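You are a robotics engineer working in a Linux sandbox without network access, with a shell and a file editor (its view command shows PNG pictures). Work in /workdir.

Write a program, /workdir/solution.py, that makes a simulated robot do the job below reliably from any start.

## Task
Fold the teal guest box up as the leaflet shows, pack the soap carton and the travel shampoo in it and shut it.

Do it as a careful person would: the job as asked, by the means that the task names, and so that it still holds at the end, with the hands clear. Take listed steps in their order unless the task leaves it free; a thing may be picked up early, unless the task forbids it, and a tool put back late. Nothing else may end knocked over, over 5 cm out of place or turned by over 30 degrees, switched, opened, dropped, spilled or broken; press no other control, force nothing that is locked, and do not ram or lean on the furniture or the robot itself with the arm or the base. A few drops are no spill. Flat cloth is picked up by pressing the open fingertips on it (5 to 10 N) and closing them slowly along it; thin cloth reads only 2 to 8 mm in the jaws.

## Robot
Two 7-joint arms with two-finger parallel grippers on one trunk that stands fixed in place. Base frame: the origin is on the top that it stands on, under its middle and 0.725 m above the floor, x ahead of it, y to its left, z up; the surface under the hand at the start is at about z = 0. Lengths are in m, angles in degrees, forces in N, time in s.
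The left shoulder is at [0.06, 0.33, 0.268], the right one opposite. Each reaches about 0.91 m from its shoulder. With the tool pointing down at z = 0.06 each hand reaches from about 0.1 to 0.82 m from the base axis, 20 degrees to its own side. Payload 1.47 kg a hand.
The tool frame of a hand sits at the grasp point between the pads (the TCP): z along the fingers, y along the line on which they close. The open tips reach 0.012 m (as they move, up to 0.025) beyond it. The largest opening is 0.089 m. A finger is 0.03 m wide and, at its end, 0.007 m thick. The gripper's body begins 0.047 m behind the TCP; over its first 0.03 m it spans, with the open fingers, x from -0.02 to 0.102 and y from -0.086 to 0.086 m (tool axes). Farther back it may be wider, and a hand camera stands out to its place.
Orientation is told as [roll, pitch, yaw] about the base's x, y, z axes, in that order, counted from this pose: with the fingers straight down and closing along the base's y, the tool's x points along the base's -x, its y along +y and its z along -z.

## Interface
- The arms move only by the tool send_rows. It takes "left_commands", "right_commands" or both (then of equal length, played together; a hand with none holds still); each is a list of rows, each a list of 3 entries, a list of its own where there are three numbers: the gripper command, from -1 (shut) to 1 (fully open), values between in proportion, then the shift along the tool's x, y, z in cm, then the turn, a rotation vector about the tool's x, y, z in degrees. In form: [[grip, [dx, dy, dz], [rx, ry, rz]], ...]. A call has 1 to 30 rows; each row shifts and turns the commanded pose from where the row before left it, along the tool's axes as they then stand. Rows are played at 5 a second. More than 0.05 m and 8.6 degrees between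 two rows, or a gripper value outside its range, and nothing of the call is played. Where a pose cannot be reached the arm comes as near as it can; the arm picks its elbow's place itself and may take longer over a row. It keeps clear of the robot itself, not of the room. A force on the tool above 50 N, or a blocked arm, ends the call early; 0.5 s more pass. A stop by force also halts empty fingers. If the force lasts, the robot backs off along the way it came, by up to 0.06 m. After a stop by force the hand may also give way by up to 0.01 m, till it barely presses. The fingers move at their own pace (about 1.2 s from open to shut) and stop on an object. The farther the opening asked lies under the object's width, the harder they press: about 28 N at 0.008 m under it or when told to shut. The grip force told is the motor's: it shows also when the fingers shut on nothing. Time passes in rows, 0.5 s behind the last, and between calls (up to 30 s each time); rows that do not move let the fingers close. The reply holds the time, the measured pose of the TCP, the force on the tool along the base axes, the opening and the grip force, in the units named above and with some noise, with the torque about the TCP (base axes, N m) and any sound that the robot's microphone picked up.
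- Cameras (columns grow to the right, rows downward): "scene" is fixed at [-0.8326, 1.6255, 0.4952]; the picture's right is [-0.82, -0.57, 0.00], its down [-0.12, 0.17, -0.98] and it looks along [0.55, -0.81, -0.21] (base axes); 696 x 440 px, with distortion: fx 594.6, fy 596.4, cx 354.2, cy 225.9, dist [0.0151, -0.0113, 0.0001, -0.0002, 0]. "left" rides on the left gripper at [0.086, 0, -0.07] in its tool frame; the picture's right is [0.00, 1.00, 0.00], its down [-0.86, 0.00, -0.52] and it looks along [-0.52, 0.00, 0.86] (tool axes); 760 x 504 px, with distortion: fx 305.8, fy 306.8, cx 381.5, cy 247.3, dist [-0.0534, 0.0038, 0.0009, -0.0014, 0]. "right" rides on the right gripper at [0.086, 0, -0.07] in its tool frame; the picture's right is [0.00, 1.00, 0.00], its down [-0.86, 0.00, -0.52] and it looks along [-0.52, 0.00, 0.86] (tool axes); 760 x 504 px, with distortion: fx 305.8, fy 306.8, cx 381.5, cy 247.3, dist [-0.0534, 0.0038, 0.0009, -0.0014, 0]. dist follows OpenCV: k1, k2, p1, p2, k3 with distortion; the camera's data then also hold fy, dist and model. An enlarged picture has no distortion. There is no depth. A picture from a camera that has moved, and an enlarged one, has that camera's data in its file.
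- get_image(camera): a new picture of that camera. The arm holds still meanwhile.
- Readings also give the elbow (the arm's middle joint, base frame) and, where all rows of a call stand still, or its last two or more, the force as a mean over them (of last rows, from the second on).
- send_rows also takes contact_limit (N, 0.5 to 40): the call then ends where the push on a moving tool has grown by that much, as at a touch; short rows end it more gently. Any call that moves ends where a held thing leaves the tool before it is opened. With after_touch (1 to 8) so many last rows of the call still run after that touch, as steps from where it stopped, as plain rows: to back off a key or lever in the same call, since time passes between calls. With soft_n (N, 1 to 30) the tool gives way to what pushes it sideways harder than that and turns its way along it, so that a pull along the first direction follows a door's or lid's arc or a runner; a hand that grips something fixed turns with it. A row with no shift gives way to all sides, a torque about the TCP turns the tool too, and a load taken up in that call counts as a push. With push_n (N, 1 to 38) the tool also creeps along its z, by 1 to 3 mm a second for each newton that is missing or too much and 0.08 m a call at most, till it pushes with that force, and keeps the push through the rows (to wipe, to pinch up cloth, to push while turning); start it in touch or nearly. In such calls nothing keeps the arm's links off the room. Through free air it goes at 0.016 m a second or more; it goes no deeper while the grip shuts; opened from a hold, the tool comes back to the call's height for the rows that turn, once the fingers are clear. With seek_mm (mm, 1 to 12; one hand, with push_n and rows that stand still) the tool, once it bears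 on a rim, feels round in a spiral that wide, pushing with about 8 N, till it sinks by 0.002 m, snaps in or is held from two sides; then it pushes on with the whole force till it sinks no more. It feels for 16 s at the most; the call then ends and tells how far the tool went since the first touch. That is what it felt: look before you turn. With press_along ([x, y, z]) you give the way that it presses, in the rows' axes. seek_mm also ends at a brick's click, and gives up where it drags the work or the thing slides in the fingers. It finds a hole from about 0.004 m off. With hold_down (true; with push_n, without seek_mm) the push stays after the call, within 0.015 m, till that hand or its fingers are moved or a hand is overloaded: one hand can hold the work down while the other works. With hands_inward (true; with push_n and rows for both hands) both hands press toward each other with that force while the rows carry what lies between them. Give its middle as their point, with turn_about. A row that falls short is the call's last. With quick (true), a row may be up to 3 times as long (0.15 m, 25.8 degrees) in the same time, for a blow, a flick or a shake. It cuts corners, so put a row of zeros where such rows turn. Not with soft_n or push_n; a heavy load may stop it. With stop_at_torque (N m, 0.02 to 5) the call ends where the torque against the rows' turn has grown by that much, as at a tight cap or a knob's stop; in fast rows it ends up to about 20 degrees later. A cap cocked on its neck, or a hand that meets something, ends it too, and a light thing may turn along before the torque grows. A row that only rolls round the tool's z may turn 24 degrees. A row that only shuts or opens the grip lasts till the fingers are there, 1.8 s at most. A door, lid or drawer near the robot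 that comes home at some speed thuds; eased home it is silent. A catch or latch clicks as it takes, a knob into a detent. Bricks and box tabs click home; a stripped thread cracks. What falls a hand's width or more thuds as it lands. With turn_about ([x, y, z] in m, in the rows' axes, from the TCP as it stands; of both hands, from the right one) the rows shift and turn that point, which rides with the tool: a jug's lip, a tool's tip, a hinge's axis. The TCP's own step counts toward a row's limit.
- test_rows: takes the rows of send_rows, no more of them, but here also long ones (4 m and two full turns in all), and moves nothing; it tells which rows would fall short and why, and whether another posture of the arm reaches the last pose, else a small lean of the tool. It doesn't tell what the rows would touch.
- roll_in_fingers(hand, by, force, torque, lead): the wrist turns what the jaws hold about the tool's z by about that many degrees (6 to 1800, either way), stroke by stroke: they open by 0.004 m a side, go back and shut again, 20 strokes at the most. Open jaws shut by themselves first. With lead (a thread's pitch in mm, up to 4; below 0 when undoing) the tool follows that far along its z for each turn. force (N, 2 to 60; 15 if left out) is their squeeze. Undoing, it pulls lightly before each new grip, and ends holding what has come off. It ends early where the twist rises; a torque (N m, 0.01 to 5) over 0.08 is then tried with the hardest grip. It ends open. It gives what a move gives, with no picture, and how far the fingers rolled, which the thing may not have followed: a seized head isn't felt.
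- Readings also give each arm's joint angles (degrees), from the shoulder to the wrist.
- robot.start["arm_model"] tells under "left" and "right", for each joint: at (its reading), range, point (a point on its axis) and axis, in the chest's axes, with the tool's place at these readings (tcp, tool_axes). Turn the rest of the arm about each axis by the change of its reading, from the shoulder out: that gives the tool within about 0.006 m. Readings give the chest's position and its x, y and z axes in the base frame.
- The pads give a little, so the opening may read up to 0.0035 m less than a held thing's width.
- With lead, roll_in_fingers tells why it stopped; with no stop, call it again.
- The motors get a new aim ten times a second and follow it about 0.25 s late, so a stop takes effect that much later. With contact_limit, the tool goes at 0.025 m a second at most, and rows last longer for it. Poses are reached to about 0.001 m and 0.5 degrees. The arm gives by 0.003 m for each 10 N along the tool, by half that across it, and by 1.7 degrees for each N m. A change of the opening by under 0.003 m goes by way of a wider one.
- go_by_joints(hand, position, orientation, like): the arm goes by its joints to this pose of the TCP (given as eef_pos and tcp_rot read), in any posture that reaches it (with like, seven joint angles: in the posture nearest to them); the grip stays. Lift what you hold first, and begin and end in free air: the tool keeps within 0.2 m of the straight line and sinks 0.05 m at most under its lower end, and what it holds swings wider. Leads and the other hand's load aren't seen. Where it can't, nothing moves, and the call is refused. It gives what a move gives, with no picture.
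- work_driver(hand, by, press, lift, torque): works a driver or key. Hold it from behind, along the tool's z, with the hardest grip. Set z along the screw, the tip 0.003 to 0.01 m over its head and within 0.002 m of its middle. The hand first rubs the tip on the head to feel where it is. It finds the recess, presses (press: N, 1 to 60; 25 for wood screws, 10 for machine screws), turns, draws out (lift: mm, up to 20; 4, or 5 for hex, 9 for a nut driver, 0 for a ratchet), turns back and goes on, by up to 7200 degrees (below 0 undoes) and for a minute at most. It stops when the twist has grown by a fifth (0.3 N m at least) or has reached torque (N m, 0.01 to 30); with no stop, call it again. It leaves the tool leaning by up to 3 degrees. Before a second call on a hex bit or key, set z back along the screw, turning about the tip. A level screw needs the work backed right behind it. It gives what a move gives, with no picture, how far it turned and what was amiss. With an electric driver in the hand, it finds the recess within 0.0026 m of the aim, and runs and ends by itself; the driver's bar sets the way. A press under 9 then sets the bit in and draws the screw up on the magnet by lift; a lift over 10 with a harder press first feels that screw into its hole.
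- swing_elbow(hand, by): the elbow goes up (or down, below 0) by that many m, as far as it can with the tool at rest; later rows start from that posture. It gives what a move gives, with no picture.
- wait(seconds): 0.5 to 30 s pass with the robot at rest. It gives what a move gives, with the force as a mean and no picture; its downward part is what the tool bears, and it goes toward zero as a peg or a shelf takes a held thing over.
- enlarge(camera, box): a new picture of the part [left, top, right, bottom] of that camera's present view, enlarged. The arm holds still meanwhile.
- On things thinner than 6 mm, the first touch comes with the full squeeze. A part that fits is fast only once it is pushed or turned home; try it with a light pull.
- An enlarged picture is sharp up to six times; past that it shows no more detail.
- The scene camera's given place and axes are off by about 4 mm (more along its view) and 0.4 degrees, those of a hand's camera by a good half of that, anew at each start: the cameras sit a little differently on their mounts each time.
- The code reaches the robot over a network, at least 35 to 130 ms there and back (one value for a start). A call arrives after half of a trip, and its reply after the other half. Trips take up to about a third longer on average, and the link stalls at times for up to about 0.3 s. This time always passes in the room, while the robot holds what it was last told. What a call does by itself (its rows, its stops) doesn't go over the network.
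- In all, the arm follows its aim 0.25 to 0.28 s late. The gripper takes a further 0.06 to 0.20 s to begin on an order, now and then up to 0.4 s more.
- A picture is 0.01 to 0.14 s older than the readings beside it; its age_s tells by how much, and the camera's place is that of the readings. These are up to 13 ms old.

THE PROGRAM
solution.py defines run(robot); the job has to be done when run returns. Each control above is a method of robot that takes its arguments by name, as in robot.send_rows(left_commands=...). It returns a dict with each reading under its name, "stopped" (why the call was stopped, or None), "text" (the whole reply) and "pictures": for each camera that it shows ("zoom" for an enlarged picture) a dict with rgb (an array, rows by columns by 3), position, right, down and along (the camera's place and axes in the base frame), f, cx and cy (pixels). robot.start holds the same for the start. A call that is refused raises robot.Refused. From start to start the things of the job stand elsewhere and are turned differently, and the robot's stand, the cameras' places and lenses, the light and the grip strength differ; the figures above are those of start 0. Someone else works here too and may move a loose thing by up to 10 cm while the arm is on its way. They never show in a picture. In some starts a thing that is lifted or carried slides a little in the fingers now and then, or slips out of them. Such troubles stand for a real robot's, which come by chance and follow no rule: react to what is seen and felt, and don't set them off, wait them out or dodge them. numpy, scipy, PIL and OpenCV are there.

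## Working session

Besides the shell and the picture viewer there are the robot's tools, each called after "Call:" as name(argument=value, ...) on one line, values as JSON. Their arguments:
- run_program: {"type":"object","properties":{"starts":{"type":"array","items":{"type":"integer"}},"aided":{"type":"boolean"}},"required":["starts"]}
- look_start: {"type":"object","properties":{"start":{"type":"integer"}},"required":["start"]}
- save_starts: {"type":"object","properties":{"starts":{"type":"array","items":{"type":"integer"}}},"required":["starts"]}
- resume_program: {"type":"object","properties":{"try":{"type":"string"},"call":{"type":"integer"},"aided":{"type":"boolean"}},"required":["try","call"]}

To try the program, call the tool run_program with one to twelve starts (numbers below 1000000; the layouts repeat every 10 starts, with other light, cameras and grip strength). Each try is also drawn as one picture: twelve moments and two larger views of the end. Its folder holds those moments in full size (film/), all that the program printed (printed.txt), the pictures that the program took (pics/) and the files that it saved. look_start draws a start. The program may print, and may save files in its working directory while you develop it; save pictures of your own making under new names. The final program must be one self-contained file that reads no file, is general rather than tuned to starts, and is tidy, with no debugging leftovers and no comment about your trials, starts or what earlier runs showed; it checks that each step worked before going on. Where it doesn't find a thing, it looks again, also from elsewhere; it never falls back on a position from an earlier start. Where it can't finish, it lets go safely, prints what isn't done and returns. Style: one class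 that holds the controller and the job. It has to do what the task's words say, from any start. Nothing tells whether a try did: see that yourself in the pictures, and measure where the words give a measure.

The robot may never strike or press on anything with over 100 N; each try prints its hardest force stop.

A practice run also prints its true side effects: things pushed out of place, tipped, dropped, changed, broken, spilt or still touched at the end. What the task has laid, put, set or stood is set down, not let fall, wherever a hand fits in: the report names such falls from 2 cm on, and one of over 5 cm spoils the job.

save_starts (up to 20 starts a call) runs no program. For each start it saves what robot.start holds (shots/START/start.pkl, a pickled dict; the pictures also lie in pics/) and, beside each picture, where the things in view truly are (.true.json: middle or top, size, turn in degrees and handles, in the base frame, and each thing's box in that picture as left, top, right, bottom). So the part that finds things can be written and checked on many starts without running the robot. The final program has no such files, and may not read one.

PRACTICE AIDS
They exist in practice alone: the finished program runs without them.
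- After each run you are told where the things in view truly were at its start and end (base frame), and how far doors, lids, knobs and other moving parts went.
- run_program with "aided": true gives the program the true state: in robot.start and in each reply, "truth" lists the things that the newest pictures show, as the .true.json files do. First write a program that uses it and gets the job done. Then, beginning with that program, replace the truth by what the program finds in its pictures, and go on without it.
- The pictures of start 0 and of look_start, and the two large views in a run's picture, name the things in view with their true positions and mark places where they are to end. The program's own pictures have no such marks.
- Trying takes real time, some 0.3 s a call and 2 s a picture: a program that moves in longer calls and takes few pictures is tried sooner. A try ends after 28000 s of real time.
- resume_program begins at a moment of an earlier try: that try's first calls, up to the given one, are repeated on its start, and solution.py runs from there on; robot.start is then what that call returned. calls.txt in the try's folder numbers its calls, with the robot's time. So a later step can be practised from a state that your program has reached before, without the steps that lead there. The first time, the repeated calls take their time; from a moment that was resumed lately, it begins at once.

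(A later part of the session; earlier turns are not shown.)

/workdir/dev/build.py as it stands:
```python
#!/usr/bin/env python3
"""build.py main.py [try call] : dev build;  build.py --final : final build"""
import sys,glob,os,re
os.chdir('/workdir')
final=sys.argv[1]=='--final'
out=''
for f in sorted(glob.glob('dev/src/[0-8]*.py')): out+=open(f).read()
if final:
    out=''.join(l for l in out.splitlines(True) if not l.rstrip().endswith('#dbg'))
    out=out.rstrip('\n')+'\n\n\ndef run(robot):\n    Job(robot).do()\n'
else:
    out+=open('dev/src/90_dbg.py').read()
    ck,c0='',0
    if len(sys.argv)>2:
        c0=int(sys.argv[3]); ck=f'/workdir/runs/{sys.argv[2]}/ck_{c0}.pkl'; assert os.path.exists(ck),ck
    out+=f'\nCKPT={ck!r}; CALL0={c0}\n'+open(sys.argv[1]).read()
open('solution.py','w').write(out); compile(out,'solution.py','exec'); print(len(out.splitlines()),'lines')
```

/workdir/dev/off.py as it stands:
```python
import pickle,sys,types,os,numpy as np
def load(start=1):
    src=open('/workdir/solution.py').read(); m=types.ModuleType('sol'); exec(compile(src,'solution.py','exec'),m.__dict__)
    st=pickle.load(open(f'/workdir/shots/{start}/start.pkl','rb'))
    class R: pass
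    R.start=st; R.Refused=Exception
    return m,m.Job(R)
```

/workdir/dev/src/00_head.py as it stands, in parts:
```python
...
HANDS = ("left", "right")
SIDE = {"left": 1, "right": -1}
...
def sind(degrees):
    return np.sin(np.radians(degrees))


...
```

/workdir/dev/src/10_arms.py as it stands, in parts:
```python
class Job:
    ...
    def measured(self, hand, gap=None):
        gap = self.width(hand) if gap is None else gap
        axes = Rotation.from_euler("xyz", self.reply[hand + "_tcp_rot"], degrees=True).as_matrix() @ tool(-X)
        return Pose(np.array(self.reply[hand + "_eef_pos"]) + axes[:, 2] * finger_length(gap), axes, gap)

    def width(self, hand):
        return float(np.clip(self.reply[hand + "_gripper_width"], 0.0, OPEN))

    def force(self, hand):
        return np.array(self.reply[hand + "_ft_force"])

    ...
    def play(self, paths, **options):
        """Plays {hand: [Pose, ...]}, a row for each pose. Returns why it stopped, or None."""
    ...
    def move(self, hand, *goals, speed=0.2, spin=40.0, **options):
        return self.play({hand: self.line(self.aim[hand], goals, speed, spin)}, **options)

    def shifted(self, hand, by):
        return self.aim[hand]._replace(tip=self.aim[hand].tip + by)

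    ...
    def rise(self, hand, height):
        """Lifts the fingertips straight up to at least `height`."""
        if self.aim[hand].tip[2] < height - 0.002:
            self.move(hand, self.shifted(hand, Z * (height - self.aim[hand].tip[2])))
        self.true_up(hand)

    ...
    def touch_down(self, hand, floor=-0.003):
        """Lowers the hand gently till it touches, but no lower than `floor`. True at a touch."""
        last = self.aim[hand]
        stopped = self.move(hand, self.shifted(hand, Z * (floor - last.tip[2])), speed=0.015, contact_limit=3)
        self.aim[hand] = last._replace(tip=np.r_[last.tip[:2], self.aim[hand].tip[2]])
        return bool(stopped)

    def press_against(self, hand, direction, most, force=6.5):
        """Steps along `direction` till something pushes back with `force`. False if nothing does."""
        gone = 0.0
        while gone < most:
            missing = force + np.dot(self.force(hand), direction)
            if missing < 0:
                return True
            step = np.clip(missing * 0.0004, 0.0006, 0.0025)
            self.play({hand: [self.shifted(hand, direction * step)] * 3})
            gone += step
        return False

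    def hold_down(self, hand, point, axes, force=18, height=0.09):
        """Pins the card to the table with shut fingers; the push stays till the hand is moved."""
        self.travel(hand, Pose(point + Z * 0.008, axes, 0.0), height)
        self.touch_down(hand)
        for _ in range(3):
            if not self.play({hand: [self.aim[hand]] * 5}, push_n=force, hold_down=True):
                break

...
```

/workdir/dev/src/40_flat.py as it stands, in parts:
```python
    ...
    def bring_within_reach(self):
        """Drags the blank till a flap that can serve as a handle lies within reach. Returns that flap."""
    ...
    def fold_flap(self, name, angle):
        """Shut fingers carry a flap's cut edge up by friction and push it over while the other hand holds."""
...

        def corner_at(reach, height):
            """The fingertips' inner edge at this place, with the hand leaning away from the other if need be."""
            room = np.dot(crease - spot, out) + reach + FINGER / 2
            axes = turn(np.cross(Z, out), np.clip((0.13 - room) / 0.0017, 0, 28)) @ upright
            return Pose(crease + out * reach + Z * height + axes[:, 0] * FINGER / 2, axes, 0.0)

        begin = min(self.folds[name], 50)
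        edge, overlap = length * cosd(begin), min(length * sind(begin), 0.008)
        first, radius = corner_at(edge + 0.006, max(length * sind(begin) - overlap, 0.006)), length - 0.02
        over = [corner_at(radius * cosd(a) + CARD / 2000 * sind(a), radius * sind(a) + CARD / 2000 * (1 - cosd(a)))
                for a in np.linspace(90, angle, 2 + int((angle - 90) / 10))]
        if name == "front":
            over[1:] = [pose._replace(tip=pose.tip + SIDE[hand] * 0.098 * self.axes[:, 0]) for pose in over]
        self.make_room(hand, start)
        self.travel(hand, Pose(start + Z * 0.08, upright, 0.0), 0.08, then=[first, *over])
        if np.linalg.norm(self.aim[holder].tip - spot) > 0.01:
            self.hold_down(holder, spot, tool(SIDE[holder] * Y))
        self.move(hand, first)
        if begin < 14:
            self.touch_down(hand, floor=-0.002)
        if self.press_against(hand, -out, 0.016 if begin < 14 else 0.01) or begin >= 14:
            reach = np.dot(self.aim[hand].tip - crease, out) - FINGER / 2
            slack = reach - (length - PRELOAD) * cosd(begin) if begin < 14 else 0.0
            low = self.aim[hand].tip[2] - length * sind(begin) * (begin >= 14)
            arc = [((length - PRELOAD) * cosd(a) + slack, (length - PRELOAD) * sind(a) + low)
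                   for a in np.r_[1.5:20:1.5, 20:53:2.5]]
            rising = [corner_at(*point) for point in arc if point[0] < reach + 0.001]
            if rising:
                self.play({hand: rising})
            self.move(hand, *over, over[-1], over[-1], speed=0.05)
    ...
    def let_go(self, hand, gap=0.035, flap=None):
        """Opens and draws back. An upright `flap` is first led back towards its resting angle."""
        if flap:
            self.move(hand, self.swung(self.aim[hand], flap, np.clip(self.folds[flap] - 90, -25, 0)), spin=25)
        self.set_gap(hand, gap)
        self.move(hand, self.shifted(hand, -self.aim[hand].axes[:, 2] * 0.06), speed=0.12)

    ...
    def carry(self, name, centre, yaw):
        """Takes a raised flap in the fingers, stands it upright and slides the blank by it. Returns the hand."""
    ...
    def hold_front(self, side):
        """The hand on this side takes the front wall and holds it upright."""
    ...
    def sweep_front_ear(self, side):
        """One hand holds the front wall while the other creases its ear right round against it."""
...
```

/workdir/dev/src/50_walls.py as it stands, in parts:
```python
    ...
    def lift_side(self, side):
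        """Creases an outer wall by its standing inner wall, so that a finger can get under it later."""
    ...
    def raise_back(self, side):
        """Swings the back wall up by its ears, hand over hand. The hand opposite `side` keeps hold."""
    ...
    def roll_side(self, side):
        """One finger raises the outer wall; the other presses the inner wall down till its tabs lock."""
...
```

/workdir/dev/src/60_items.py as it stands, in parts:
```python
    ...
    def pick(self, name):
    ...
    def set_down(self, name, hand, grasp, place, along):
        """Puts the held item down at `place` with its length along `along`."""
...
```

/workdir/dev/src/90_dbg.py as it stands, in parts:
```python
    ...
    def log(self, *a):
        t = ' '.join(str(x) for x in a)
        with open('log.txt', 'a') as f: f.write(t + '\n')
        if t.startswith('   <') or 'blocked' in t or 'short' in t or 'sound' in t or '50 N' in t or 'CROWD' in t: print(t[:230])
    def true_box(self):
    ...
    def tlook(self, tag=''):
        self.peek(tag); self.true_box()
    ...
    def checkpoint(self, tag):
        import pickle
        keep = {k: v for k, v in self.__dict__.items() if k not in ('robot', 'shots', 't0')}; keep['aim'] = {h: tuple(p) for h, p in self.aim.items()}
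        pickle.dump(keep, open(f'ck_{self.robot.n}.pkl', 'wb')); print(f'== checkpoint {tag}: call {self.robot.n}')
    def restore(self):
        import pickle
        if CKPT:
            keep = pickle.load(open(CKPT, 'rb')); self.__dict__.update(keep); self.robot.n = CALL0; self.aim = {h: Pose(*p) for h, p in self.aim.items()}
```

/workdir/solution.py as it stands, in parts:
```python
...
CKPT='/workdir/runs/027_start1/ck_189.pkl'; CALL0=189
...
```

Call:
resume_program(try="027_start1", call=189, aided=true)

```text
start 1: the program ran to its end; ended at 368 s after 28 calls; force stops 2, the hardest at 50 N; side effects: none; picture: runs/028_start1/film.png
truly, at the start (base frame, m): teal guest box middle [0.199, 0.208, 0.001], turned 73.0 degrees; soap carton middle [0.16, -0.071, 0.012], turned 161.0 degrees; teal guest box inside top [0.195, 0.209, 0.002], turned 73.0 degrees; travel shampoo middle [0.102, 0.669, 0.011], turned 112.0 degrees; teal guest box front wall middle [0.282, 0.182, 0.001], turned to 0.0 degrees (shut 90.0, open 0.0); teal guest box left front ear middle [0.246, 0.074, 0.001], turned to -0.0 degrees (shut 90.0, open 0.0); teal guest box right front ear middle [0.315, 0.292, 0.001], turned to -0.0 degrees (shut 90.0, open 0.0); teal guest box left outer wall middle [0.163, 0.094, 0.001], turned to -0.0 degrees (shut 90.0, open 0.0); teal guest box left wall top middle [0.153, 0.064, 0.001], turned to 0.0 degrees (shut 90.0, open 0.0); teal guest box left inner wall middle [0.144, 0.034, 0.001], turned to 0.0 degrees (shut 90.0, open 0.0); teal guest box right outer wall middle [0.234, 0.323, 0.001], turned to -0.0 degrees (shut 90.0, open 0.0); teal guest box right wall top middle [0.244, 0.353, 0.001], turned to 0.0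 degrees (shut 90.0, open 0.0)
truly, at the end (base frame, m): teal guest box middle [0.189, 0.137, 0.001], turned 70.0 degrees; soap carton middle [0.269, -0.346, 0.012], turned 90.0 degrees; teal guest box inside top [0.185, 0.138, 0.002], turned 70.0 degrees; travel shampoo middle [0.102, 0.669, 0.011], turned 112.0 degrees; teal guest box right inner wall middle [0.25, 0.308, 0.001], turned to 0.1 degrees (shut 90.0, open 0.0); teal guest box right wall top middle [0.24, 0.279, 0.001], turned to -0.0 degrees (shut 90.0, open 0.0); teal guest box right front ear middle [0.308, 0.215, 0.001], turned to 0.0 degrees (shut 90.0, open 0.0); teal guest box right outer wall middle [0.229, 0.25, 0.001], turned to 0.0 degrees (shut 90.0, open 0.0); teal guest box right back ear middle [0.147, 0.273, 0.001], turned to 0.1 degrees (shut 90.0, open 0.0); teal guest box left front ear middle [0.231, 0.0, 0.001], turned to 0.0 degrees (shut 90.0, open 0.0); teal guest box front wall middle [0.271, 0.107, 0.001], turned to 0.1 degrees (shut 90.0, open 0.0); teal guest box left inner wall middle [0.127, -0.035, 0.001], turned to -0.0 degrees (shut 90.0, open 0.0); teal guest box left wall top middle [0.138, -0.006, 0.001], turned to 0.3 degrees (shut 90.0, open 0.0); teal guest box back wall middle [0.106, 0.166, 0.001], turned to -0.0 degrees (shut 90.0, open 0.0); teal guest box left outer wall middle [0.148, 0.024, 0.001], turned to 0.1 degrees (shut 90.0, open 0.0); teal guest box right lid wing middle [0.059, 0.294, 0.001], turned to 0.2 degrees (shut 90.0, open 0.0)
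truly, parts that move: teal guest box front wall turns from 90 (shut) to 0 (open) degrees: 0 at the start, 0 to 0.2 on the way, 0.1 at the end; teal guest box left front ear turns from 90 (shut) to 0 (open) degrees: -0 at the start, -0 to -0 on the way, 0 at the end; teal guest box right front ear turns from 90 (shut) to 0 (open) degrees: -0 at the start, -0 to -0 on the way, 0 at the end; teal guest box left outer wall turns from 90 (shut) to 0 (open) degrees: -0 at the start, -0 to 0.2 on the way, 0.1 at the end; teal guest box left wall top turns from 90 (shut) to 0 (open) degrees: 0 at the start, 0 to 0.4 on the way, 0.3 at the end; teal guest box left inner wall turns from 90 (shut) to 0 (open) degrees: 0 at the start, 0 to 0 on the way, -0 at the end; teal guest box right outer wall turns from 90 (shut) to 0 (open) degrees: -0 at the start, -0 to -0 on the way, 0 at the end; teal guest box right wall top turns from 90 (shut) to 0 (open) degrees: 0 at the start, 0 to 0 on the way, -0 at the end
   <190> start: box=[0.189, 0.137, 0.001] yaw=70.0 tilt=0
[199 337s] lift_side r p=[0.15  0.026 0.064] b=[-118.2   -1.    64.1] e=[ 7.7 18.4 12.5]/20 F=[0.8, -0.5, 0.6] w=0.0 j=[ 42  49 113]  right hand out of reach, approached as far as the arm can: row 12 (row 12: the arm would meet th
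[201 340s] let_go<lift_side r p=[0.149 0.027 0.065] b=[-117.3   -0.4   65. ] e=[ -0.2  -1.7 -42.1]/20 F=[0.7, 0.6, 0.0] w=34.4 j=[ 42  51 114]  right hand out of reach, approached as far as the arm can: row 1 (row 1: the arm would
   <202> lifted: box=[0.189, 0.137, 0.001] yaw=70.0 tilt=0
   <213> lifted: box=[0.189, 0.137, 0.001] yaw=70.0 tilt=0
== checkpoint sides lifted: call 213
   <refused left [0.1245 0.2546 0.0829]
   <refused left [0.1245 0.2546 0.0829]
Traceback (most recent call last):
  File "solution.py", line 837, in run
    j.raise_back(1); j.tlook('back up'); j.checkpoint('back up')
    ~~~~~~~~~~~~^^^
  File "solution.py", line 656, in raise_back
    self.pinch(first, lower[0], lower, gap=0.035)
    ~~~~~~~~~~^^^^^^^^^^^^^^^^^^^^^^^^^^^^^^^^^^^
  File "solution.py", line 546, in pinch
    self.travel(hand, above, max(0.08, above.tip[2]), then=[pose, *then])
    ~~~~~~~~~~~^^^^^^^^^^^^^^^^^^^^^^^^^^^^^^^^^^^^^^^^^^^^^^^^^^^^^^^^^^
  File "solution.py", line 340, in travel
    raise Failed(f"the {hand} arm finds no way")
<run_path>.Failed: the left arm finds no way
```

```bash
cd /workdir; cat > dev/e.py <<'EOF'

import os, traceback
def stages(j):
    def soap():
        for k in range(3):
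            hand,grasp=j.pick('soap')
            if j.width(hand)>0.047: break
            j.tlook('missed')
        j.set_down('soap', hand, grasp, np.array([0.27, SIDE[hand] * 0.345, 0.0]), Y); j.tlook('soap')
    def front():
        j.bring_within_reach()
        j.fold_flap('front',137); j.tlook('front'); assert j.folds['front']>35
        for h in HANDS: j.rise(h,0.08)
        hand=j.carry('front',np.array([0.29,0.025,0]),90); j.let_go(hand,0.05,'front'); j.tlook('carried')
    def ears():
        for s in (1,-1):
            holder=j.hold_front(-s); j.sweep_front_ear(s); j.let_go(holder,0.04,'front'); j.tlook('ear')
    def flaps():
        for n in (('back ear',1),('inner',1),('back ear',-1),('inner',-1)):
            j.fold_flap(n,160 if n[0]=='back ear' else 176); j.tlook(str(n)); assert j.folds[n]>60
        for h in HANDS: j.rise(h,0.08)
    def lift():
        for s in (-1,1): j.lift_side(s); j.tlook('lifted')
    def back(): j.raise_back(1); j.tlook('back up')
    def roll(): j.roll_side(1); j.tlook('rolled')
    return [soap,front,ears,flaps,lift,back,roll]
def run(robot):
    j=Job(robot); j.done=0; j.true_box(); j.restore(); 
    if CKPT:
        old=j.centre; j.tlook("start"); assert np.linalg.norm(old-j.centre)<0.006, 'diverged'
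    try:
        for f in stages(j)[j.done:]:
            f(); j.done+=1; j.checkpoint(f.__name__)
    except Exception: traceback.print_exc(file=__import__('sys').stdout)
EOF
python3 - <<'EOF'
p='/workdir/dev/src/90_dbg.py'; s=open(p).read()
s=s.replace("""        if t.startswith('   <') or 'blocked' in t or 'short' in t or 'sound' in t or '50 N' in t or 'CROWD' in t: print(t[:230])""",
"""        if 'blocked' in t or 'short' in t or 'its limit' in t: print(t[:60], t[-120:])""")
s=s.replace("print(f'== checkpoint {tag}: call {self.robot.n}')","print(f'ck {tag} {self.robot.n}', end='; ')")
open(p,'w').write(s)
EOF
python3 dev/build.py dev/e.py
cat > /tmp/t1.py <<'EOF'
import sys; sys.path.insert(0,'/workdir/dev')
from off import load
import numpy as np
np.set_printoptions(precision=3,suppress=True,linewidth=200)
import json
for st in range(10):
    m,j=load(st); T=json.load(open(f'/workdir/shots/{st}/pics/000_scene.true.json')) if 0 else None
EOF
ls shots/7 shots/7/pics; python3 -c "
import json;d=json.load(open('/workdir/shots/7/pics/'+[f for f in __import__('os').listdir('/workdir/shots/7/pics') if 'scene.true' in f][0]));print([t for t in (d if isinstance(d,list) else d['things']) if 'soap' in t['name']])"
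```

```text
862 lines
shots/7:
pics
start.pkl

shots/7/pics:
000_left.json
000_left.png
000_left.true.json
000_right.json
000_right.png
000_right.true.json
000_scene.json
000_scene.png
000_scene.true.json
[{'name': 'soap carton', 'centre': [0.205, -0.251, 0.014], 'size': [0.082, 0.052, 0.024], 'yaw': 101.0, 'tilt': 2, 'foot_top_z': [0.0, 0.027], 'box': [197, 349, 258, 416]}]
```

Call:
run_program(starts=[7], aided=true)

```text
start 7: the program ran to its end; ended at 65 s after 35 calls; force stops 0; side effects: guestbox is still touched; picture: runs/029_start7/film.png
truly, at the start (base frame, m): teal guest box middle [0.161, -0.031, 0.001], turned 97.0 degrees; soap carton middle [0.205, -0.251, 0.014], turned 101.0 degrees; teal guest box inside top [0.157, -0.031, 0.002], turned 97.0 degrees; travel shampoo middle [0.242, 0.413, 0.011], turned 156.0 degrees; teal guest box left front ear middle [0.26, -0.134, 0.001], turned to -0.0 degrees (shut 90.0, open 0.0); teal guest box right front ear middle [0.233, 0.093, 0.001], turned to -0.0 degrees (shut 90.0, open 0.0); teal guest box front wall middle [0.248, -0.021, 0.001], turned to 0.0 degrees (shut 90.0, open 0.0); teal guest box left wall top middle [0.178, -0.181, 0.001], turned to -0.0 degrees (shut 90.0, open 0.0); teal guest box left outer wall middle [0.175, -0.15, 0.001], turned to 0.0 degrees (shut 90.0, open 0.0); teal guest box left inner wall middle [0.182, -0.212, 0.001], turned to -0.0 degrees (shut 90.0, open 0.0); teal guest box right inner wall middle [0.14, 0.15, 0.001], turned to -0.0 degrees (shut 90.0, open 0.0); teal guest box right wall top middle [0.144, 0.119, 0.001], turned to -0.0 degrees (shut 90.0, open 0.0); teal guest box right outer wall middle [0.147, 0.088, 0.001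], turned to -0.0 degrees (shut 90.0, open 0.0); teal guest box left back ear middle [0.089, -0.154, 0.001], turned to -0.0 degrees (shut 90.0, open 0.0)
truly, at the end (base frame, m): teal guest box middle [0.162, -0.03, 0.001], turned 97.0 degrees; soap carton middle [0.27, -0.346, 0.012], turned -90.0 degrees; teal guest box inside top [0.158, -0.031, 0.002], turned 97.0 degrees; travel shampoo middle [0.242, 0.413, 0.011], turned 156.0 degrees; teal guest box back wall middle [0.075, -0.04, 0.001], turned to 0.0 degrees (shut 90.0, open 0.0); teal guest box front wall middle [0.246, -0.02, 0.011], turned to 21.3 degrees (shut 90.0, open 0.0); teal guest box left outer wall middle [0.175, -0.149, 0.001], turned to 0.0 degrees (shut 90.0, open 0.0); teal guest box left back ear middle [0.089, -0.153, 0.001], turned to 0.0 degrees (shut 90.0, open 0.0); teal guest box left wall top middle [0.179, -0.18, 0.001], turned to -0.0 degrees (shut 90.0, open 0.0); teal guest box left front ear middle [0.258, -0.134, 0.011], turned to 0.0 degrees (shut 90.0, open 0.0); teal guest box right outer wall middle [0.148, 0.089, 0.001], turned to 0.0 degrees (shut 90.0, open 0.0); teal guest box right back ear middle [0.063, 0.074, 0.001], turned to 0.0 degrees (shut 90.0, open 0.0); teal guest box right front ear middle [0.232, 0.093, 0.011], turned to 0.0 degrees (shut 90.0, open 0.0); teal guest box lid middle [-0.011, -0.05, 0.001], turned to -0.0 degrees (shut 90.0, open 0.0); teal guest box left inner wall middle [0.182, -0.211, 0.001], turned to -0.0 degrees (shut 90.0, open 0.0); teal guest box right wall top middle [0.144, 0.12, 0.001], turned to -0.0 degrees (shut 90.0, open 0.0)
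truly, parts that move: teal guest box left front ear turns from 90 (shut) to 0 (open) degrees: -0 at the start, -0 to -0 on the way, 0 at the end; teal guest box right front ear turns from 90 (shut) to 0 (open) degrees: -0 at the start, -0 to -0 on the way, 0 at the end; teal guest box front wall turns from 90 (shut) to 0 (open) degrees: 0 at the start, 0 to 52.2 on the way, 21.3 at the end; teal guest box left wall top turns from 90 (shut) to 0 (open) degrees: -0 at the start, -0 to -0 on the way, -0 at the end; teal guest box left outer wall turns from 90 (shut) to 0 (open) degrees: 0 at the start, 0 to 0 on the way, 0 at the end; teal guest box left inner wall turns from 90 (shut) to 0 (open) degrees: -0 at the start, -0 to -0 on the way, -0 at the end; teal guest box right inner wall turns from 90 (shut) to 0 (open) degrees: -0 at the start, -0 to -0 on the way, -0 at the end; teal guest box right wall top turns from 90 (shut) to 0 (open) degrees: -0 at the start, -0 to -0 on the way, -0 at the end
grasps [(np.float64(0.0), 'right'), (np.float64(0.0), 'right'), (np.float64(-0.005), 'left')]
ck soap 13; reach front [0. 0. 0.] 0.021 0.021
Traceback (most recent call last):
  File "solution.py", line 861, in run
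    f(); j.done+=1; j.checkpoint(f.__name__)
    ~^^
  File "solution.py", line 840, in front
    j.fold_flap('front',137); j.tlook('front'); assert j.folds['front']>35
                                                       ^^^^^^^^^^^^^^^^^^^
AssertionError
```

```bash
cd /workdir && tail -n 22 runs/029_start7/log.txt | cut -c1-230 | sed 's/p=\[[^]]*\] //'
```

```text
[14 22s] set_gap<travel<fold_flap l b=[ 195.1 -208.5  329.6] e=[0.4 0.4 0.7]/0 F=[-0.5, 0.5, -0.5] w=0.1 CROWD0=0.119 j=[ -33  -19 -142] 
[15 27s] by_joints<travel<fold_flap l b=[ -20.4 -137.6   80.3] e=[-0.3 -0.4  0.3]/0 F=[1.0, 0.3, -0.1] w=0.1 j=[ 4  2 64] 
[16 30s] set_gap<travel<hold_down r b=[-325.3  -70.2  100.4] e=[ 0.3 -0.3  0.4]/0 F=[-0.7, -0.2, -0.2] w=0.0 j=[-33  12  37] 
   <refused right [ 0.1518 -0.0523  0.09  ]
[18 32s] by_joints<travel<hold_down r b=[-286.2 -125.5  200.4] e=[0.5 0.3 0.4]/0 F=[-0.2, 0.4, -0.1] w=0.0 j=[-45  15  -4] 
[19 36s] by_joints<travel<hold_down r b=[-19.9  11.5  90.2] e=[0.2 0.1 0.2]/0 F=[0.2, -0.5, -0.3] w=0.0 j=[-45  60 126] 
[20 37s] travel<hold_down<fold_flap r b=[-16.9  10.9   9.2] e=[0.4 3.2 1.2]/0 F=[-0.1, 0.9, -0.2] w=0.0 j=[-28  82 124] 
[21 38s] touch_down<hold_down<fold_flap r b=[-17.9  11.5   1.7] e=[-0.1  2.1  4.7]/0 F=[0.2, 0.7, 0.9] w=0.0 j=[-22  83 128] row 4 (right hand): touch
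[22 40s] hold_down<fold_flap<front r b=[-17.9  11.4   1.4] e=[ 0.   2.1 -0.3]/0 F=[-3.6, -5.9, 17.4] w=0.0 j=[-22  83 128] 
[23 41s] fold_flap<front l b=[ -20.3 -138.2    5.4] e=[ 0.2 -0.3 -0.6]/0 F=[0.2, -0.2, -0.2] w=0.1 j=[15  2 65] 
[24 42s] touch_down<fold_flap<front l b=[ -20.5 -137.    -0.2] e=[-0.9 -0.6  1.8]/0 F=[0.6, -0.3, -0.1] w=0.1 j=[16  2 65] row 3 (left hand): touch
[25 44s] press_against<fold_flap<front l b=[ -20.4 -134.6   -0.2] e=[-1.  -0.5  0. ]/0 F=[0.3, -0.3, 0.2] w=0.1 j=[16  3 65] 
[26 45s] press_against<fold_flap<front l b=[ -19.9 -133.3   -0.3] e=[ 0.1  0.1 -0.1]/0 F=[-0.2, -0.2, 0.1] w=0.1 j=[15  3 65] 
[27 46s] press_against<fold_flap<front l b=[ -20.1 -131.6    0.1] e=[0.9 0.  0.3]/0 F=[2.5, 0.8, 0.3] w=0.1 j=[15  3 66] 
[28 47s] press_against<fold_flap<front l b=[ -20.  -131.5    0.4] e=[2.4 0.3 0.6]/0 F=[3.9, 0.5, -0.2] w=0.1 j=[15  2 66] 
[29 48s] press_against<fold_flap<front l b=[ -20.  -131.6    1.1] e=[3.6 0.5 1.3]/1 F=[6.6, -0.2, -0.4] w=0.1 j=[15  2 66] 
[30 54s] fold_flap<front l b=[ -20.6 -108.7   44.8] e=[ 2.8 -0.3  2.3]/1 F=[3.7, 2.5, 2.8] w=0.1 j=[ 9  5 58] 
[31 60s] fold_flap<front l b=[ 77.2 -42.5  22.7] e=[-1.2 -1.   1.7]/0 F=[-0.5, 0.3, 0.1] w=0.1 j=[ 4  7 32] 
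   <32> pushed: box=[0.161, -0.03, 0.001] yaw=97.0 tilt=0 FW=21
[33 64s] fold_flap<front l b=[ -20.6 -119.    38.8] e=[-1.2 -0.7  0.1]/0 F=[-0.4, 0.0, 0.0] w=0.1 j=[ 9  5 67] 
[34 65s] fold_flap<front l b=[ -20.7 -138.5   79.6] e=[ 0.6 -0.6 -0.4]/0 F=[-0.3, 0.2, 0.1] w=0.1 j=[ 5  4 64] 
   <35> front: box=[0.162, -0.03, 0.001] yaw=97.0 tilt=0 FW=21
```

```bash
cd /workdir && python3 - <<'EOF'
p='dev/src/10_arms.py'; s=open(p).read()
a=s.index('    def press_against'); b=s.index('    def hold_down')
s=s[:a]+'''    def press_against(self, hand, direction, most, force=6.5):
        """Steps along `direction`, never rising, till something pushes back with `force`. False if nothing does."""
        gone, height = 0.0, self.measured(hand).tip[2]
        while gone < most:
            missing = force + np.dot(self.force(hand), direction)
            risen = np.clip(self.measured(hand).tip[2] - height - 0.0001, 0.0, 0.001)
            if missing < 0 and risen < 0.0002:
                return True
            step = np.clip(missing * 0.0004, 0.0006 * (missing > 0), 0.0025)
            self.play({hand: [self.shifted(hand, direction * step - Z * 1.5 * risen)] * 3})
            gone += max(step, 0.001)
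        return missing < 2

'''+s[b:]
open(p,'w').write(s)
p='dev/src/40_flat.py'; s=open(p).read()
s=s.replace("min(length * sind(begin), 0.008)","min(length * sind(begin), 0.012)")
s=s.replace("            self.touch_down(hand, floor=-0.002)\n","            self.touch_down(hand, floor=-0.002)\n            self.move(hand, self.shifted(hand, -Z * 0.0005))\n")
s=s.replace("0.016 if begin < 14","0.02 if begin < 14")
open(p,'w').write(s)
p='dev/e.py'; s=open(p).read()
s=s.replace("    def soap():","""    def fold(n,a):
        for k in range(3):
            j.fold_flap(n,a); j.tlook(str(n))
            if j.folds[n]>60: return
            print('again',n,j.folds[n])
        assert 0
    def soap():""")
s=s.replace("j.fold_flap('front',137); j.tlook('front'); assert j.folds['front']>35","fold('front',137)")
s=s.replace("j.fold_flap(n,160 if n[0]=='back ear' else 176); j.tlook(str(n)); assert j.folds[n]>60","fold(n,160 if n[0]=='back ear' else 176)")
open(p,'w').write(s)
EOF
sed -i "/print('grasps'/d; /print('reach'/d; /print('carry'/d" dev/src/*.py; python3 dev/build.py dev/e.py
```

```text
867 lines
```

Call:
run_program(starts=[7], aided=true)

```text
start 7: the program ran to its end; ended at 425 s after 262 calls; force stops 3, the hardest at 54 N; side effects: none; picture: runs/030_start7/film.png
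truly, at the start (base frame, m): teal guest box middle [0.161, -0.031, 0.001], turned 97.0 degrees; soap carton middle [0.205, -0.251, 0.014], turned 101.0 degrees; teal guest box inside top [0.157, -0.031, 0.002], turned 97.0 degrees; travel shampoo middle [0.242, 0.413, 0.011], turned 156.0 degrees; teal guest box left front ear middle [0.26, -0.134, 0.001], turned to -0.0 degrees (shut 90.0, open 0.0); teal guest box right front ear middle [0.233, 0.093, 0.001], turned to -0.0 degrees (shut 90.0, open 0.0); teal guest box front wall middle [0.248, -0.021, 0.001], turned to 0.0 degrees (shut 90.0, open 0.0); teal guest box left wall top middle [0.178, -0.181, 0.001], turned to -0.0 degrees (shut 90.0, open 0.0); teal guest box left outer wall middle [0.175, -0.15, 0.001], turned to 0.0 degrees (shut 90.0, open 0.0); teal guest box left inner wall middle [0.182, -0.212, 0.001], turned to -0.0 degrees (shut 90.0, open 0.0); teal guest box right inner wall middle [0.14, 0.15, 0.001], turned to -0.0 degrees (shut 90.0, open 0.0); teal guest box right wall top middle [0.144, 0.119, 0.001], turned to -0.0 degrees (shut 90.0, open 0.0); teal guest box right outer wall middle [0.147, 0.088, 0.001], turned to -0.0 degrees (shut 90.0, open 0.0); teal guest box left back ear middle [0.089, -0.154, 0.001], turned to -0.0 degrees (shut 90.0, open 0.0)
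truly, at the end (base frame, m): teal guest box middle [0.286, 0.042, 0.001], turned 91.0 degrees; soap carton middle [0.269, -0.347, 0.012], turned -90.0 degrees; teal guest box inside top [0.282, 0.042, 0.002], turned 91.0 degrees; travel shampoo middle [0.242, 0.413, 0.011], turned 156.0 degrees; teal guest box left inner wall middle [0.288, -0.108, 0.031], turned to 86.5 degrees (shut 90.0, open 0.0); teal guest box left wall top middle [0.288, -0.109, 0.002], turned to 9.4 degrees (shut 90.0, open 0.0); teal guest box right inner wall middle [0.284, 0.194, 0.03], turned to 84.2 degrees (shut 90.0, open 0.0); teal guest box left outer wall middle [0.287, -0.078, 0.001], turned to 0.8 degrees (shut 90.0, open 0.0); teal guest box left front ear middle [0.33, -0.045, 0.035], turned to 91.4 degrees (shut 90.0, open 0.0); teal guest box left back ear middle [0.201, -0.05, 0.027], turned to 85.5 degrees (shut 90.0, open 0.0); teal guest box right wall top middle [0.284, 0.193, 0.001], turned to 7.9 degrees (shut 90.0, open 0.0); teal guest box right front ear middle [0.328, 0.13, 0.035], turned to 92.1 degrees (shut 90.0, open 0.0); teal guest box right outer wall middle [0.285, 0.162, 0.001], turned to 0.1 degrees (shut 90.0, open 0.0); teal guest box right back ear middle [0.199, 0.137, 0.026], turned to 73.3 degrees (shut 90.0, open 0.0); teal guest box left lid wing middle [0.111, -0.064, 0.002], turned to 1.4 degrees (shut 90.0, open 0.0); teal guest box front wall middle [0.354, 0.043, 0.028], turned to 71.1 degrees (shut 90.0, open 0.0)
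truly, parts that move: teal guest box left front ear turns from 90 (shut) to 0 (open) degrees: -0 at the start, -0 to 168.7 on the way, 91.4 at the end; teal guest box right front ear turns from 90 (shut) to 0 (open) degrees: -0 at the start, -0 to 171.7 on the way, 92.1 at the end; teal guest box front wall turns from 90 (shut) to 0 (open) degrees: 0 at the start, 0 to 135.7 on the way, 71.1 at the end; teal guest box left wall top turns from 90 (shut) to 0 (open) degrees: -0 at the start, -0 to 23.4 on the way, 9.4 at the end; teal guest box left outer wall turns from 90 (shut) to 0 (open) degrees: 0 at the start, -0.1 to 4.1 on the way, 0.8 at the end; teal guest box left inner wall turns from 90 (shut) to 0 (open) degrees: -0 at the start, -0 to 155.8 on the way, 86.5 at the end; teal guest box right inner wall turns from 90 (shut) to 0 (open) degrees: -0 at the start, -0 to 155.8 on the way, 84.2 at the end; teal guest box right wall top turns from 90 (shut) to 0 (open) degrees: -0 at the start, -0 to 22 on the way, 7.9 at the end
ck soap 13; [32 56s] fold_flap<fold<front l p=[ 0.241 -0.031  0.045] b=[  -82.9  24.3]/2 F=[1.4, 0.2, -0.8] w=0.0 j=[13  9 40] row 8 (left hand): the force on the tool passed its limit at 50 N 
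again front 30.4
ck front 75; ck ears 114; [130 214s] fold_flap<fold<flaps l p=[0.205 0.146 0.051] b=[1 9.7 37.8]/1 F=[-0.1, -0.2, 0.5] w=0.0 j=[-31  46 105] row 4 (left hand): the force on the tool passed its limit at 54 N 
[183 298s] touch_down<fold_flap<fold r p=[ 0.289 -0.205 -0.   0.1 1.8]/0 F=[-0.6, 0.2, 1.0] w=0.0 j=[-15  47  99] row 3 (right hand): the force on the tool passed its limit at 50 N 
again ('inner', -1) 0.1
again ('inner', -1) 0.0
ck flaps 237; ck lift 259; Traceback (most recent call last):
  File "solution.py", line 866, in run
    f(); j.done+=1; j.checkpoint(f.__name__)
    ~^^
  File "solution.py", line 857, in back
    def back(): j.raise_back(1); j.tlook('back up')
                ~~~~~~~~~~~~^^^
  File "solution.py", line 656, in raise_back
    self.pinch(first, lower[0], lower, gap=0.035)
    ~~~~~~~~~~^^^^^^^^^^^^^^^^^^^^^^^^^^^^^^^^^^^
  File "solution.py", line 547, in pinch
    self.travel(hand, above, max(0.08, above.tip[2]), then=[pose, *then])
    ~~~~~~~~~~~^^^^^^^^^^^^^^^^^^^^^^^^^^^^^^^^^^^^^^^^^^^^^^^^^^^^^^^^^^
  File "solution.py", line 340, in travel
    raise Failed(f"the {hand} arm finds no way")
<run_path>.Failed: the left arm finds no way
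```

```bash
cd /workdir && L=runs/030_start7/log.txt; f(){ grep -E "^(\[|   <)($1)[ >]" $L | cut -c1-215 | sed 's/p=\[[^]]*\] //; s/<fold_flap<fold//; s/<fold<[a-z]*//'; echo; }; f "2[5-9]|3[0-3]"; f "12[3-9]|13[01]"; f "18[2-9]|19[0-9]"; f "23[7-9]|24[0-9]|25[0-9]"
```

```text
[25 42s] fold_flap l b=[ -20.2 -137.5    0. ] e=[-0.4 -0.2  0.5]/0 F=[-0.8, 0.4, 0.2] w=0.0 j=[16  4 64] 
[26 44s] press_against l b=[ -20.2 -135.2   -0.3] e=[-0.3 -0.2  0.2]/0 F=[0.2, -0.7, -0.5] w=0.0 j=[16  4 65] 
[27 45s] press_against l b=[ -20.1 -133.    -0.3] e=[ 0.  -0.1  0.2]/0 F=[-0.1, -0.4, -0.3] w=0.0 j=[16  4 65] 
[28 46s] press_against l b=[ -20.3 -132.1   -0.3] e=[ 1.7 -0.1  0.2]/0 F=[2.4, 0.9, 1.1] w=0.0 j=[15  4 66] 
[29 47s] press_against l b=[ -20.3 -132.     0.7] e=[3.1 0.1 1.2]/0 F=[5.2, -1.3, -0.3] w=0.0 j=[15  4 66] 
[30 48s] press_against l b=[ -19.9 -132.3   -0.1] e=[3.9 0.6 1.3]/0 F=[6.9, -0.5, 0.5] w=0.0 j=[15  4 66] 
[31 54s] fold_flap l b=[ -20.  -110.    43.9] e=[3.7 0.5 2.5]/0 F=[5.4, 3.7, 4.1] w=0.0 j=[ 9  6 58] 
[32 56s] fold_flap l b=[ -9.9 -79.6  45.3] e=[ 46.2 -82.9  24.3]/2 F=[1.4, 0.2, -0.8] w=0.0 j=[13  9 40] row 8 (left hand): the force on the tool passed its limit at 50 N 
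   <33> pushed: box=[0.154, -0.03, 0.001] yaw=97.0 tilt=0 FW=75

[123 201s] touch_down l b=[164.4  80.8   0.9] e=[1.2 0.4 2.9]/0 F=[0.3, -0.2, -0.2] w=0.0 j=[-22  48  99] row 3 (left hand): touch
[124 201s] fold_flap l b=[164.4  80.9   0.9] e=[1.1 0.4 0.5]/0 F=[1.2, -0.6, 0.1] w=0.0 j=[-22  48  99] 
[125 203s] press_against l b=[161.2  81.9   0.8] e=[ 0.1 -0.3  0.4]/0 F=[0.0, -1.0, 1.0] w=0.0 j=[-22  48 100] 
[126 204s] press_against l b=[159.9  82.5   0.7] e=[-0.5  0.9  0.3]/0 F=[0.2, 0.5, 0.4] w=0.0 j=[-22  48 100] 
[127 205s] press_against l b=[159.7  82.7   1.2] e=[-0.7  3.1  0.8]/1 F=[0.9, 5.8, 0.0] w=0.0 j=[-22  49 100] 
[128 206s] press_against l b=[159.5  82.5   1. ] e=[-0.5  3.5  0.9]/1 F=[0.9, 7.1, 2.7] w=0.0 j=[-22  49 100] 
[129 212s] fold_flap l b=[138.1  83.2  43.6] e=[-1.2  2.5  2.3]/1 F=[-2.3, 9.1, 10.9] w=0.0 j=[-32  45 104] 
[130 214s] fold_flap l b=[121.1  82.4  51.4] e=[-0.4 49.7 37.8]/1 F=[-0.1, -0.2, 0.5] w=0.0 j=[-31  46 105] row 4 (left hand): the force on the tool passed its limit at 54 N 
   <131> pushed: box=[0.288, 0.027, 0.001] yaw=90.0 tilt=0 LFE=92 RBE=74

[182 297s] fold_flap r b=[-230.5   -1.2    7.7] e=[1.2 1.  1.7]/0 F=[0.0, 0.7, -0.2] w=0.0 j=[-17  46  98] 
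[183 298s] touch_down r b=[-231.4   -0.5   -0.2] e=[0.5 0.1 1.8]/0 F=[-0.6, 0.2, 1.0] w=0.0 j=[-15  47  99] row 3 (right hand): the force on the tool passed its limit at 50 N 
[184 299s] fold_flap r b=[-230.7   -1.4   -0.5] e=[1.4 0.8 0.2]/0 F=[-1.5, -1.0, 4.1] w=0.0 j=[-15  47  99] 
[185 300s] press_against r b=[-228.8   -1.8   -0.3] e=[1.8 0.5 0.4]/0 F=[0.2, -1.8, 3.9] w=0.0 j=[-14  48 100] 
[186 301s] press_against r b=[-226.8   -1.9   -0.1] e=[1.9 0.6 0.7]/0 F=[-0.5, -2.1, 3.7] w=0.0 j=[-14  48 100] 
[187 302s] press_against r b=[-224.8   -1.9   -0.3] e=[1.9 0.9 1. ]/0 F=[-0.7, -2.4, 4.0] w=0.0 j=[-14  48 101] 
[188 304s] press_against r b=[-223.1   -1.    -0.3] e=[1.  0.9 1.1]/0 F=[-0.7, -1.8, 3.8] w=0.0 j=[-14  49 101] 
[189 305s] press_against r b=[-221.7   -0.8   -0.3] e=[0.8 0.4 1.3]/0 F=[-0.9, -4.5, 5.2] w=0.0 j=[-14  49 102] 
[190 306s] press_against r b=[-221.7   -0.9   -0.3] e=[ 0.9 -0.4  1.4]/0 F=[-1.3, -6.6, 8.4] w=0.0 j=[-14  49 102] 
[191 312s] fold_flap r b=[-199.8   -1.4   42. ] e=[1.4 0.3 0.6]/0 F=[0.5, -0.1, -1.2] w=0.0 j=[-25  46 103] 
[192 316s] fold_flap r b=[-130.6   -0.8    5. ] e=[0.8 1.3 0.8]/0 F=[-0.6, 0.2, -0.6] w=0.0 j=[ -5  64 124] 
   <193> pushed: box=[0.288, 0.032, 0.001] yaw=90.0 tilt=0 FW=71 LBE=86 LFE=92 RBE=74 RFE=93 RIW=84 RWT=8
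[194 320s] fold_flap r b=[-214.5   -0.2   36.6] e=[ 0.2 -0.4 -0.3]/0 F=[-0.2, 0.0, -0.2] w=0.0 j=[-25  44 100] 
[195 321s] fold_flap r b=[-231.    -1.8   78.9] e=[ 1.8  0.5 -1.1]/0 F=[0.9, 0.5, -0.1] w=0.0 j=[-37  37  97] 
[196 322s] by_joints<true_up<rise r b=[-231.6   -0.6   79.6] e=[ 0.6 -0.1 -0.4]/0 F=[0.1, 0.3, -0.4] w=0.0 j=[-37  37  97] 
   <197> ('inner', -1): box=[0.288, 0.032, 0.001] yaw=90.0 tilt=0 FW=71 LBE=86 LFE=92 RBE=74 RFE=93 RIW=84 RWT=8
[198 324s] travel r b=[-230.8   -0.6   80.6] e=[0.6 0.7 0.6]/0 F=[0.1, -0.1, 0.8] w=0.0 j=[-37  38  98] 
[199 325s] fold_flap r b=[-232.9   -0.7    7.2] e=[ 0.7 -1.4  1.2]/0 F=[0.2, -0.4, 0.3] w=0.0 j=[-17  47  99] 

[237 379s] by_joints<true_up<rise l b=[-3.2 -1.3 79.7] e=[-0.2 -0.1 -0.3]/0 F=[-1.3, 0.7, 0.3] w=0.0 j=[ -8   4 141] 
[238 379s] rise<travel<park l b=[-1.7 -0.2 98.4] e=[-1.4  1.3 -1.6]/0 F=[0.1, -1.0, 0.1] w=0.0 CROWD0=0.005 j=[-10   4 141] 
[239 380s] by_joints<true_up<rise l b=[-3.1 -1.3 99.9] e=[-0.2 -0.1 -0.1]/0 F=[-0.8, 0.9, -1.1] w=0.0 j=[-10   4 141] 
[240 382s] by_joints<travel<park l b=[205.4  -6.1 119.7] e=[-0.5  0.5 -0.3]/0 F=[-0.7, -0.9, -0.9] w=0.0 j=[-47  28  90] 
[241 383s] rise<travel<pinch r b=[-230.6   -0.6   90.9] e=[ 0.6 -0.1  0.9]/0 F=[0.0, 0.0, 0.6] w=0.0 j=[-37  40  98] 
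[242 386s] travel<pinch<lift_side r b=[-152.1   -0.8   90.2] e=[0.8 1.5 0.2]/0 F=[0.0, 0.3, 0.0] w=39.8 j=[-21  32  31] 
[243 387s] pinch<lift_side<lift r b=[-153.8   -0.2   29.5] e=[ 0.2 -0.2 -0.5]/0 F=[-0.9, 0.0, -0.1] w=39.8 j=[-9 36 35] 
[244 390s] set_gap<pinch<lift_side r b=[-152.8    0.1   30.2] e=[-0.1  0.8  0.2]/0 F=[-0.2, 0.0, -0.2] w=1.8 j=[-10  36  35] 
[245 390s] pinch<lift_side<lift r b=[-152.8    0.1   30.2] e=[-0.1  0.8  0.2]/0 F=[0.5, 0.1, -0.9] w=1.8 j=[-10  36  35] 
[246 395s] lift_side<lift r b=[-137.7    0.4   51.7] e=[-0.4  0.4  0.2]/0 F=[0.6, 0.9, 0.4] w=1.8 j=[ 5 49 68] 
[247 398s] set_gap<let_go<lift_side r b=[-138.     0.1   51.7] e=[-0.1  0.1  0.2]/0 F=[0.1, 0.1, 0.1] w=34.9 j=[ 5 49 68] 
[248 399s] let_go<lift_side<lift r b=[-115.     0.4  105.9] e=[-0.4  0.6 -1.2]/0 F=[0.1, 0.3, 0.4] w=34.9 j=[ 0 50 64] 
   <249> lifted: box=[0.286, 0.049, 0.001] yaw=91.0 tilt=0 FW=71 LBE=86 LFE=92 LIW=87 LWT=9 RBE=73 RFE=92 RIW=83 RWT=8
[250 403s] travel<park<make_room r b=[-299.8    1.   120.5] e=[ 0.2 -0.8  0.5]/0 F=[0.7, -0.1, -0.4] w=34.9 j=[-47  28  90] 
[251 406s] set_gap<travel<pinch l b=[201.2  -8.5 119.4] e=[ 0.9  0.4 -0.6]/0 F=[-0.3, 0.4, -0.2] w=40.3 j=[-47  28  90] 
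[252 408s] by_joints<travel<pinch l b=[152.5   0.   90.4] e=[-0.  -0.  -0.3]/0 F=[0.2, 0.2, -0.4] w=40.3 j=[-41  38   9] 
[253 409s] pinch<lift_side<lift l b=[154.3   0.9  29.8] e=[-0.9  1.1 -0.9]/0 F=[-0.6, 0.1, 0.8] w=40.3 j=[-26  45   9] 
[254 412s] set_gap<pinch<lift_side l b=[153.4   0.7  30.5] e=[-0.7  0.1 -0.2]/0 F=[0.8, -0.5, -0.6] w=1.9 j=[-27  45  10] 
[255 412s] pinch<lift_side<lift l b=[153.4   0.7  30.5] e=[-0.7  0.1 -0.2]/0 F=[0.1, 0.1, 0.1] w=1.9 j=[-27  45  10] 
[256 417s] lift_side<lift l b=[137.    0.1  51.5] e=[-0.1 -1.2  0.1]/0 F=[-0.4, 0.2, -0.1] w=1.9 j=[-24  68  38] 
[257 419s] set_gap<let_go<lift_side l b=[136.9   0.3  51.3] e=[-0.2 -1.3 -0.1]/0 F=[0.4, 0.0, -0.1] w=35.2 j=[-24  68  38] 
[258 420s] let_go<lift_side<lift l b=[116.3   0.2 106.9] e=[-0.2  0.6 -0.2]/0 F=[0.3, -0.5, 0.1] w=35.2 j=[-30  60  35] 
   <259> lifted: box=[0.286, 0.042, 0.001] yaw=91.0 tilt=0 FW=71 LFE=91 LIW=86 LWT=9 RBE=73 RFE=92 RIW=84 RWT=8
```

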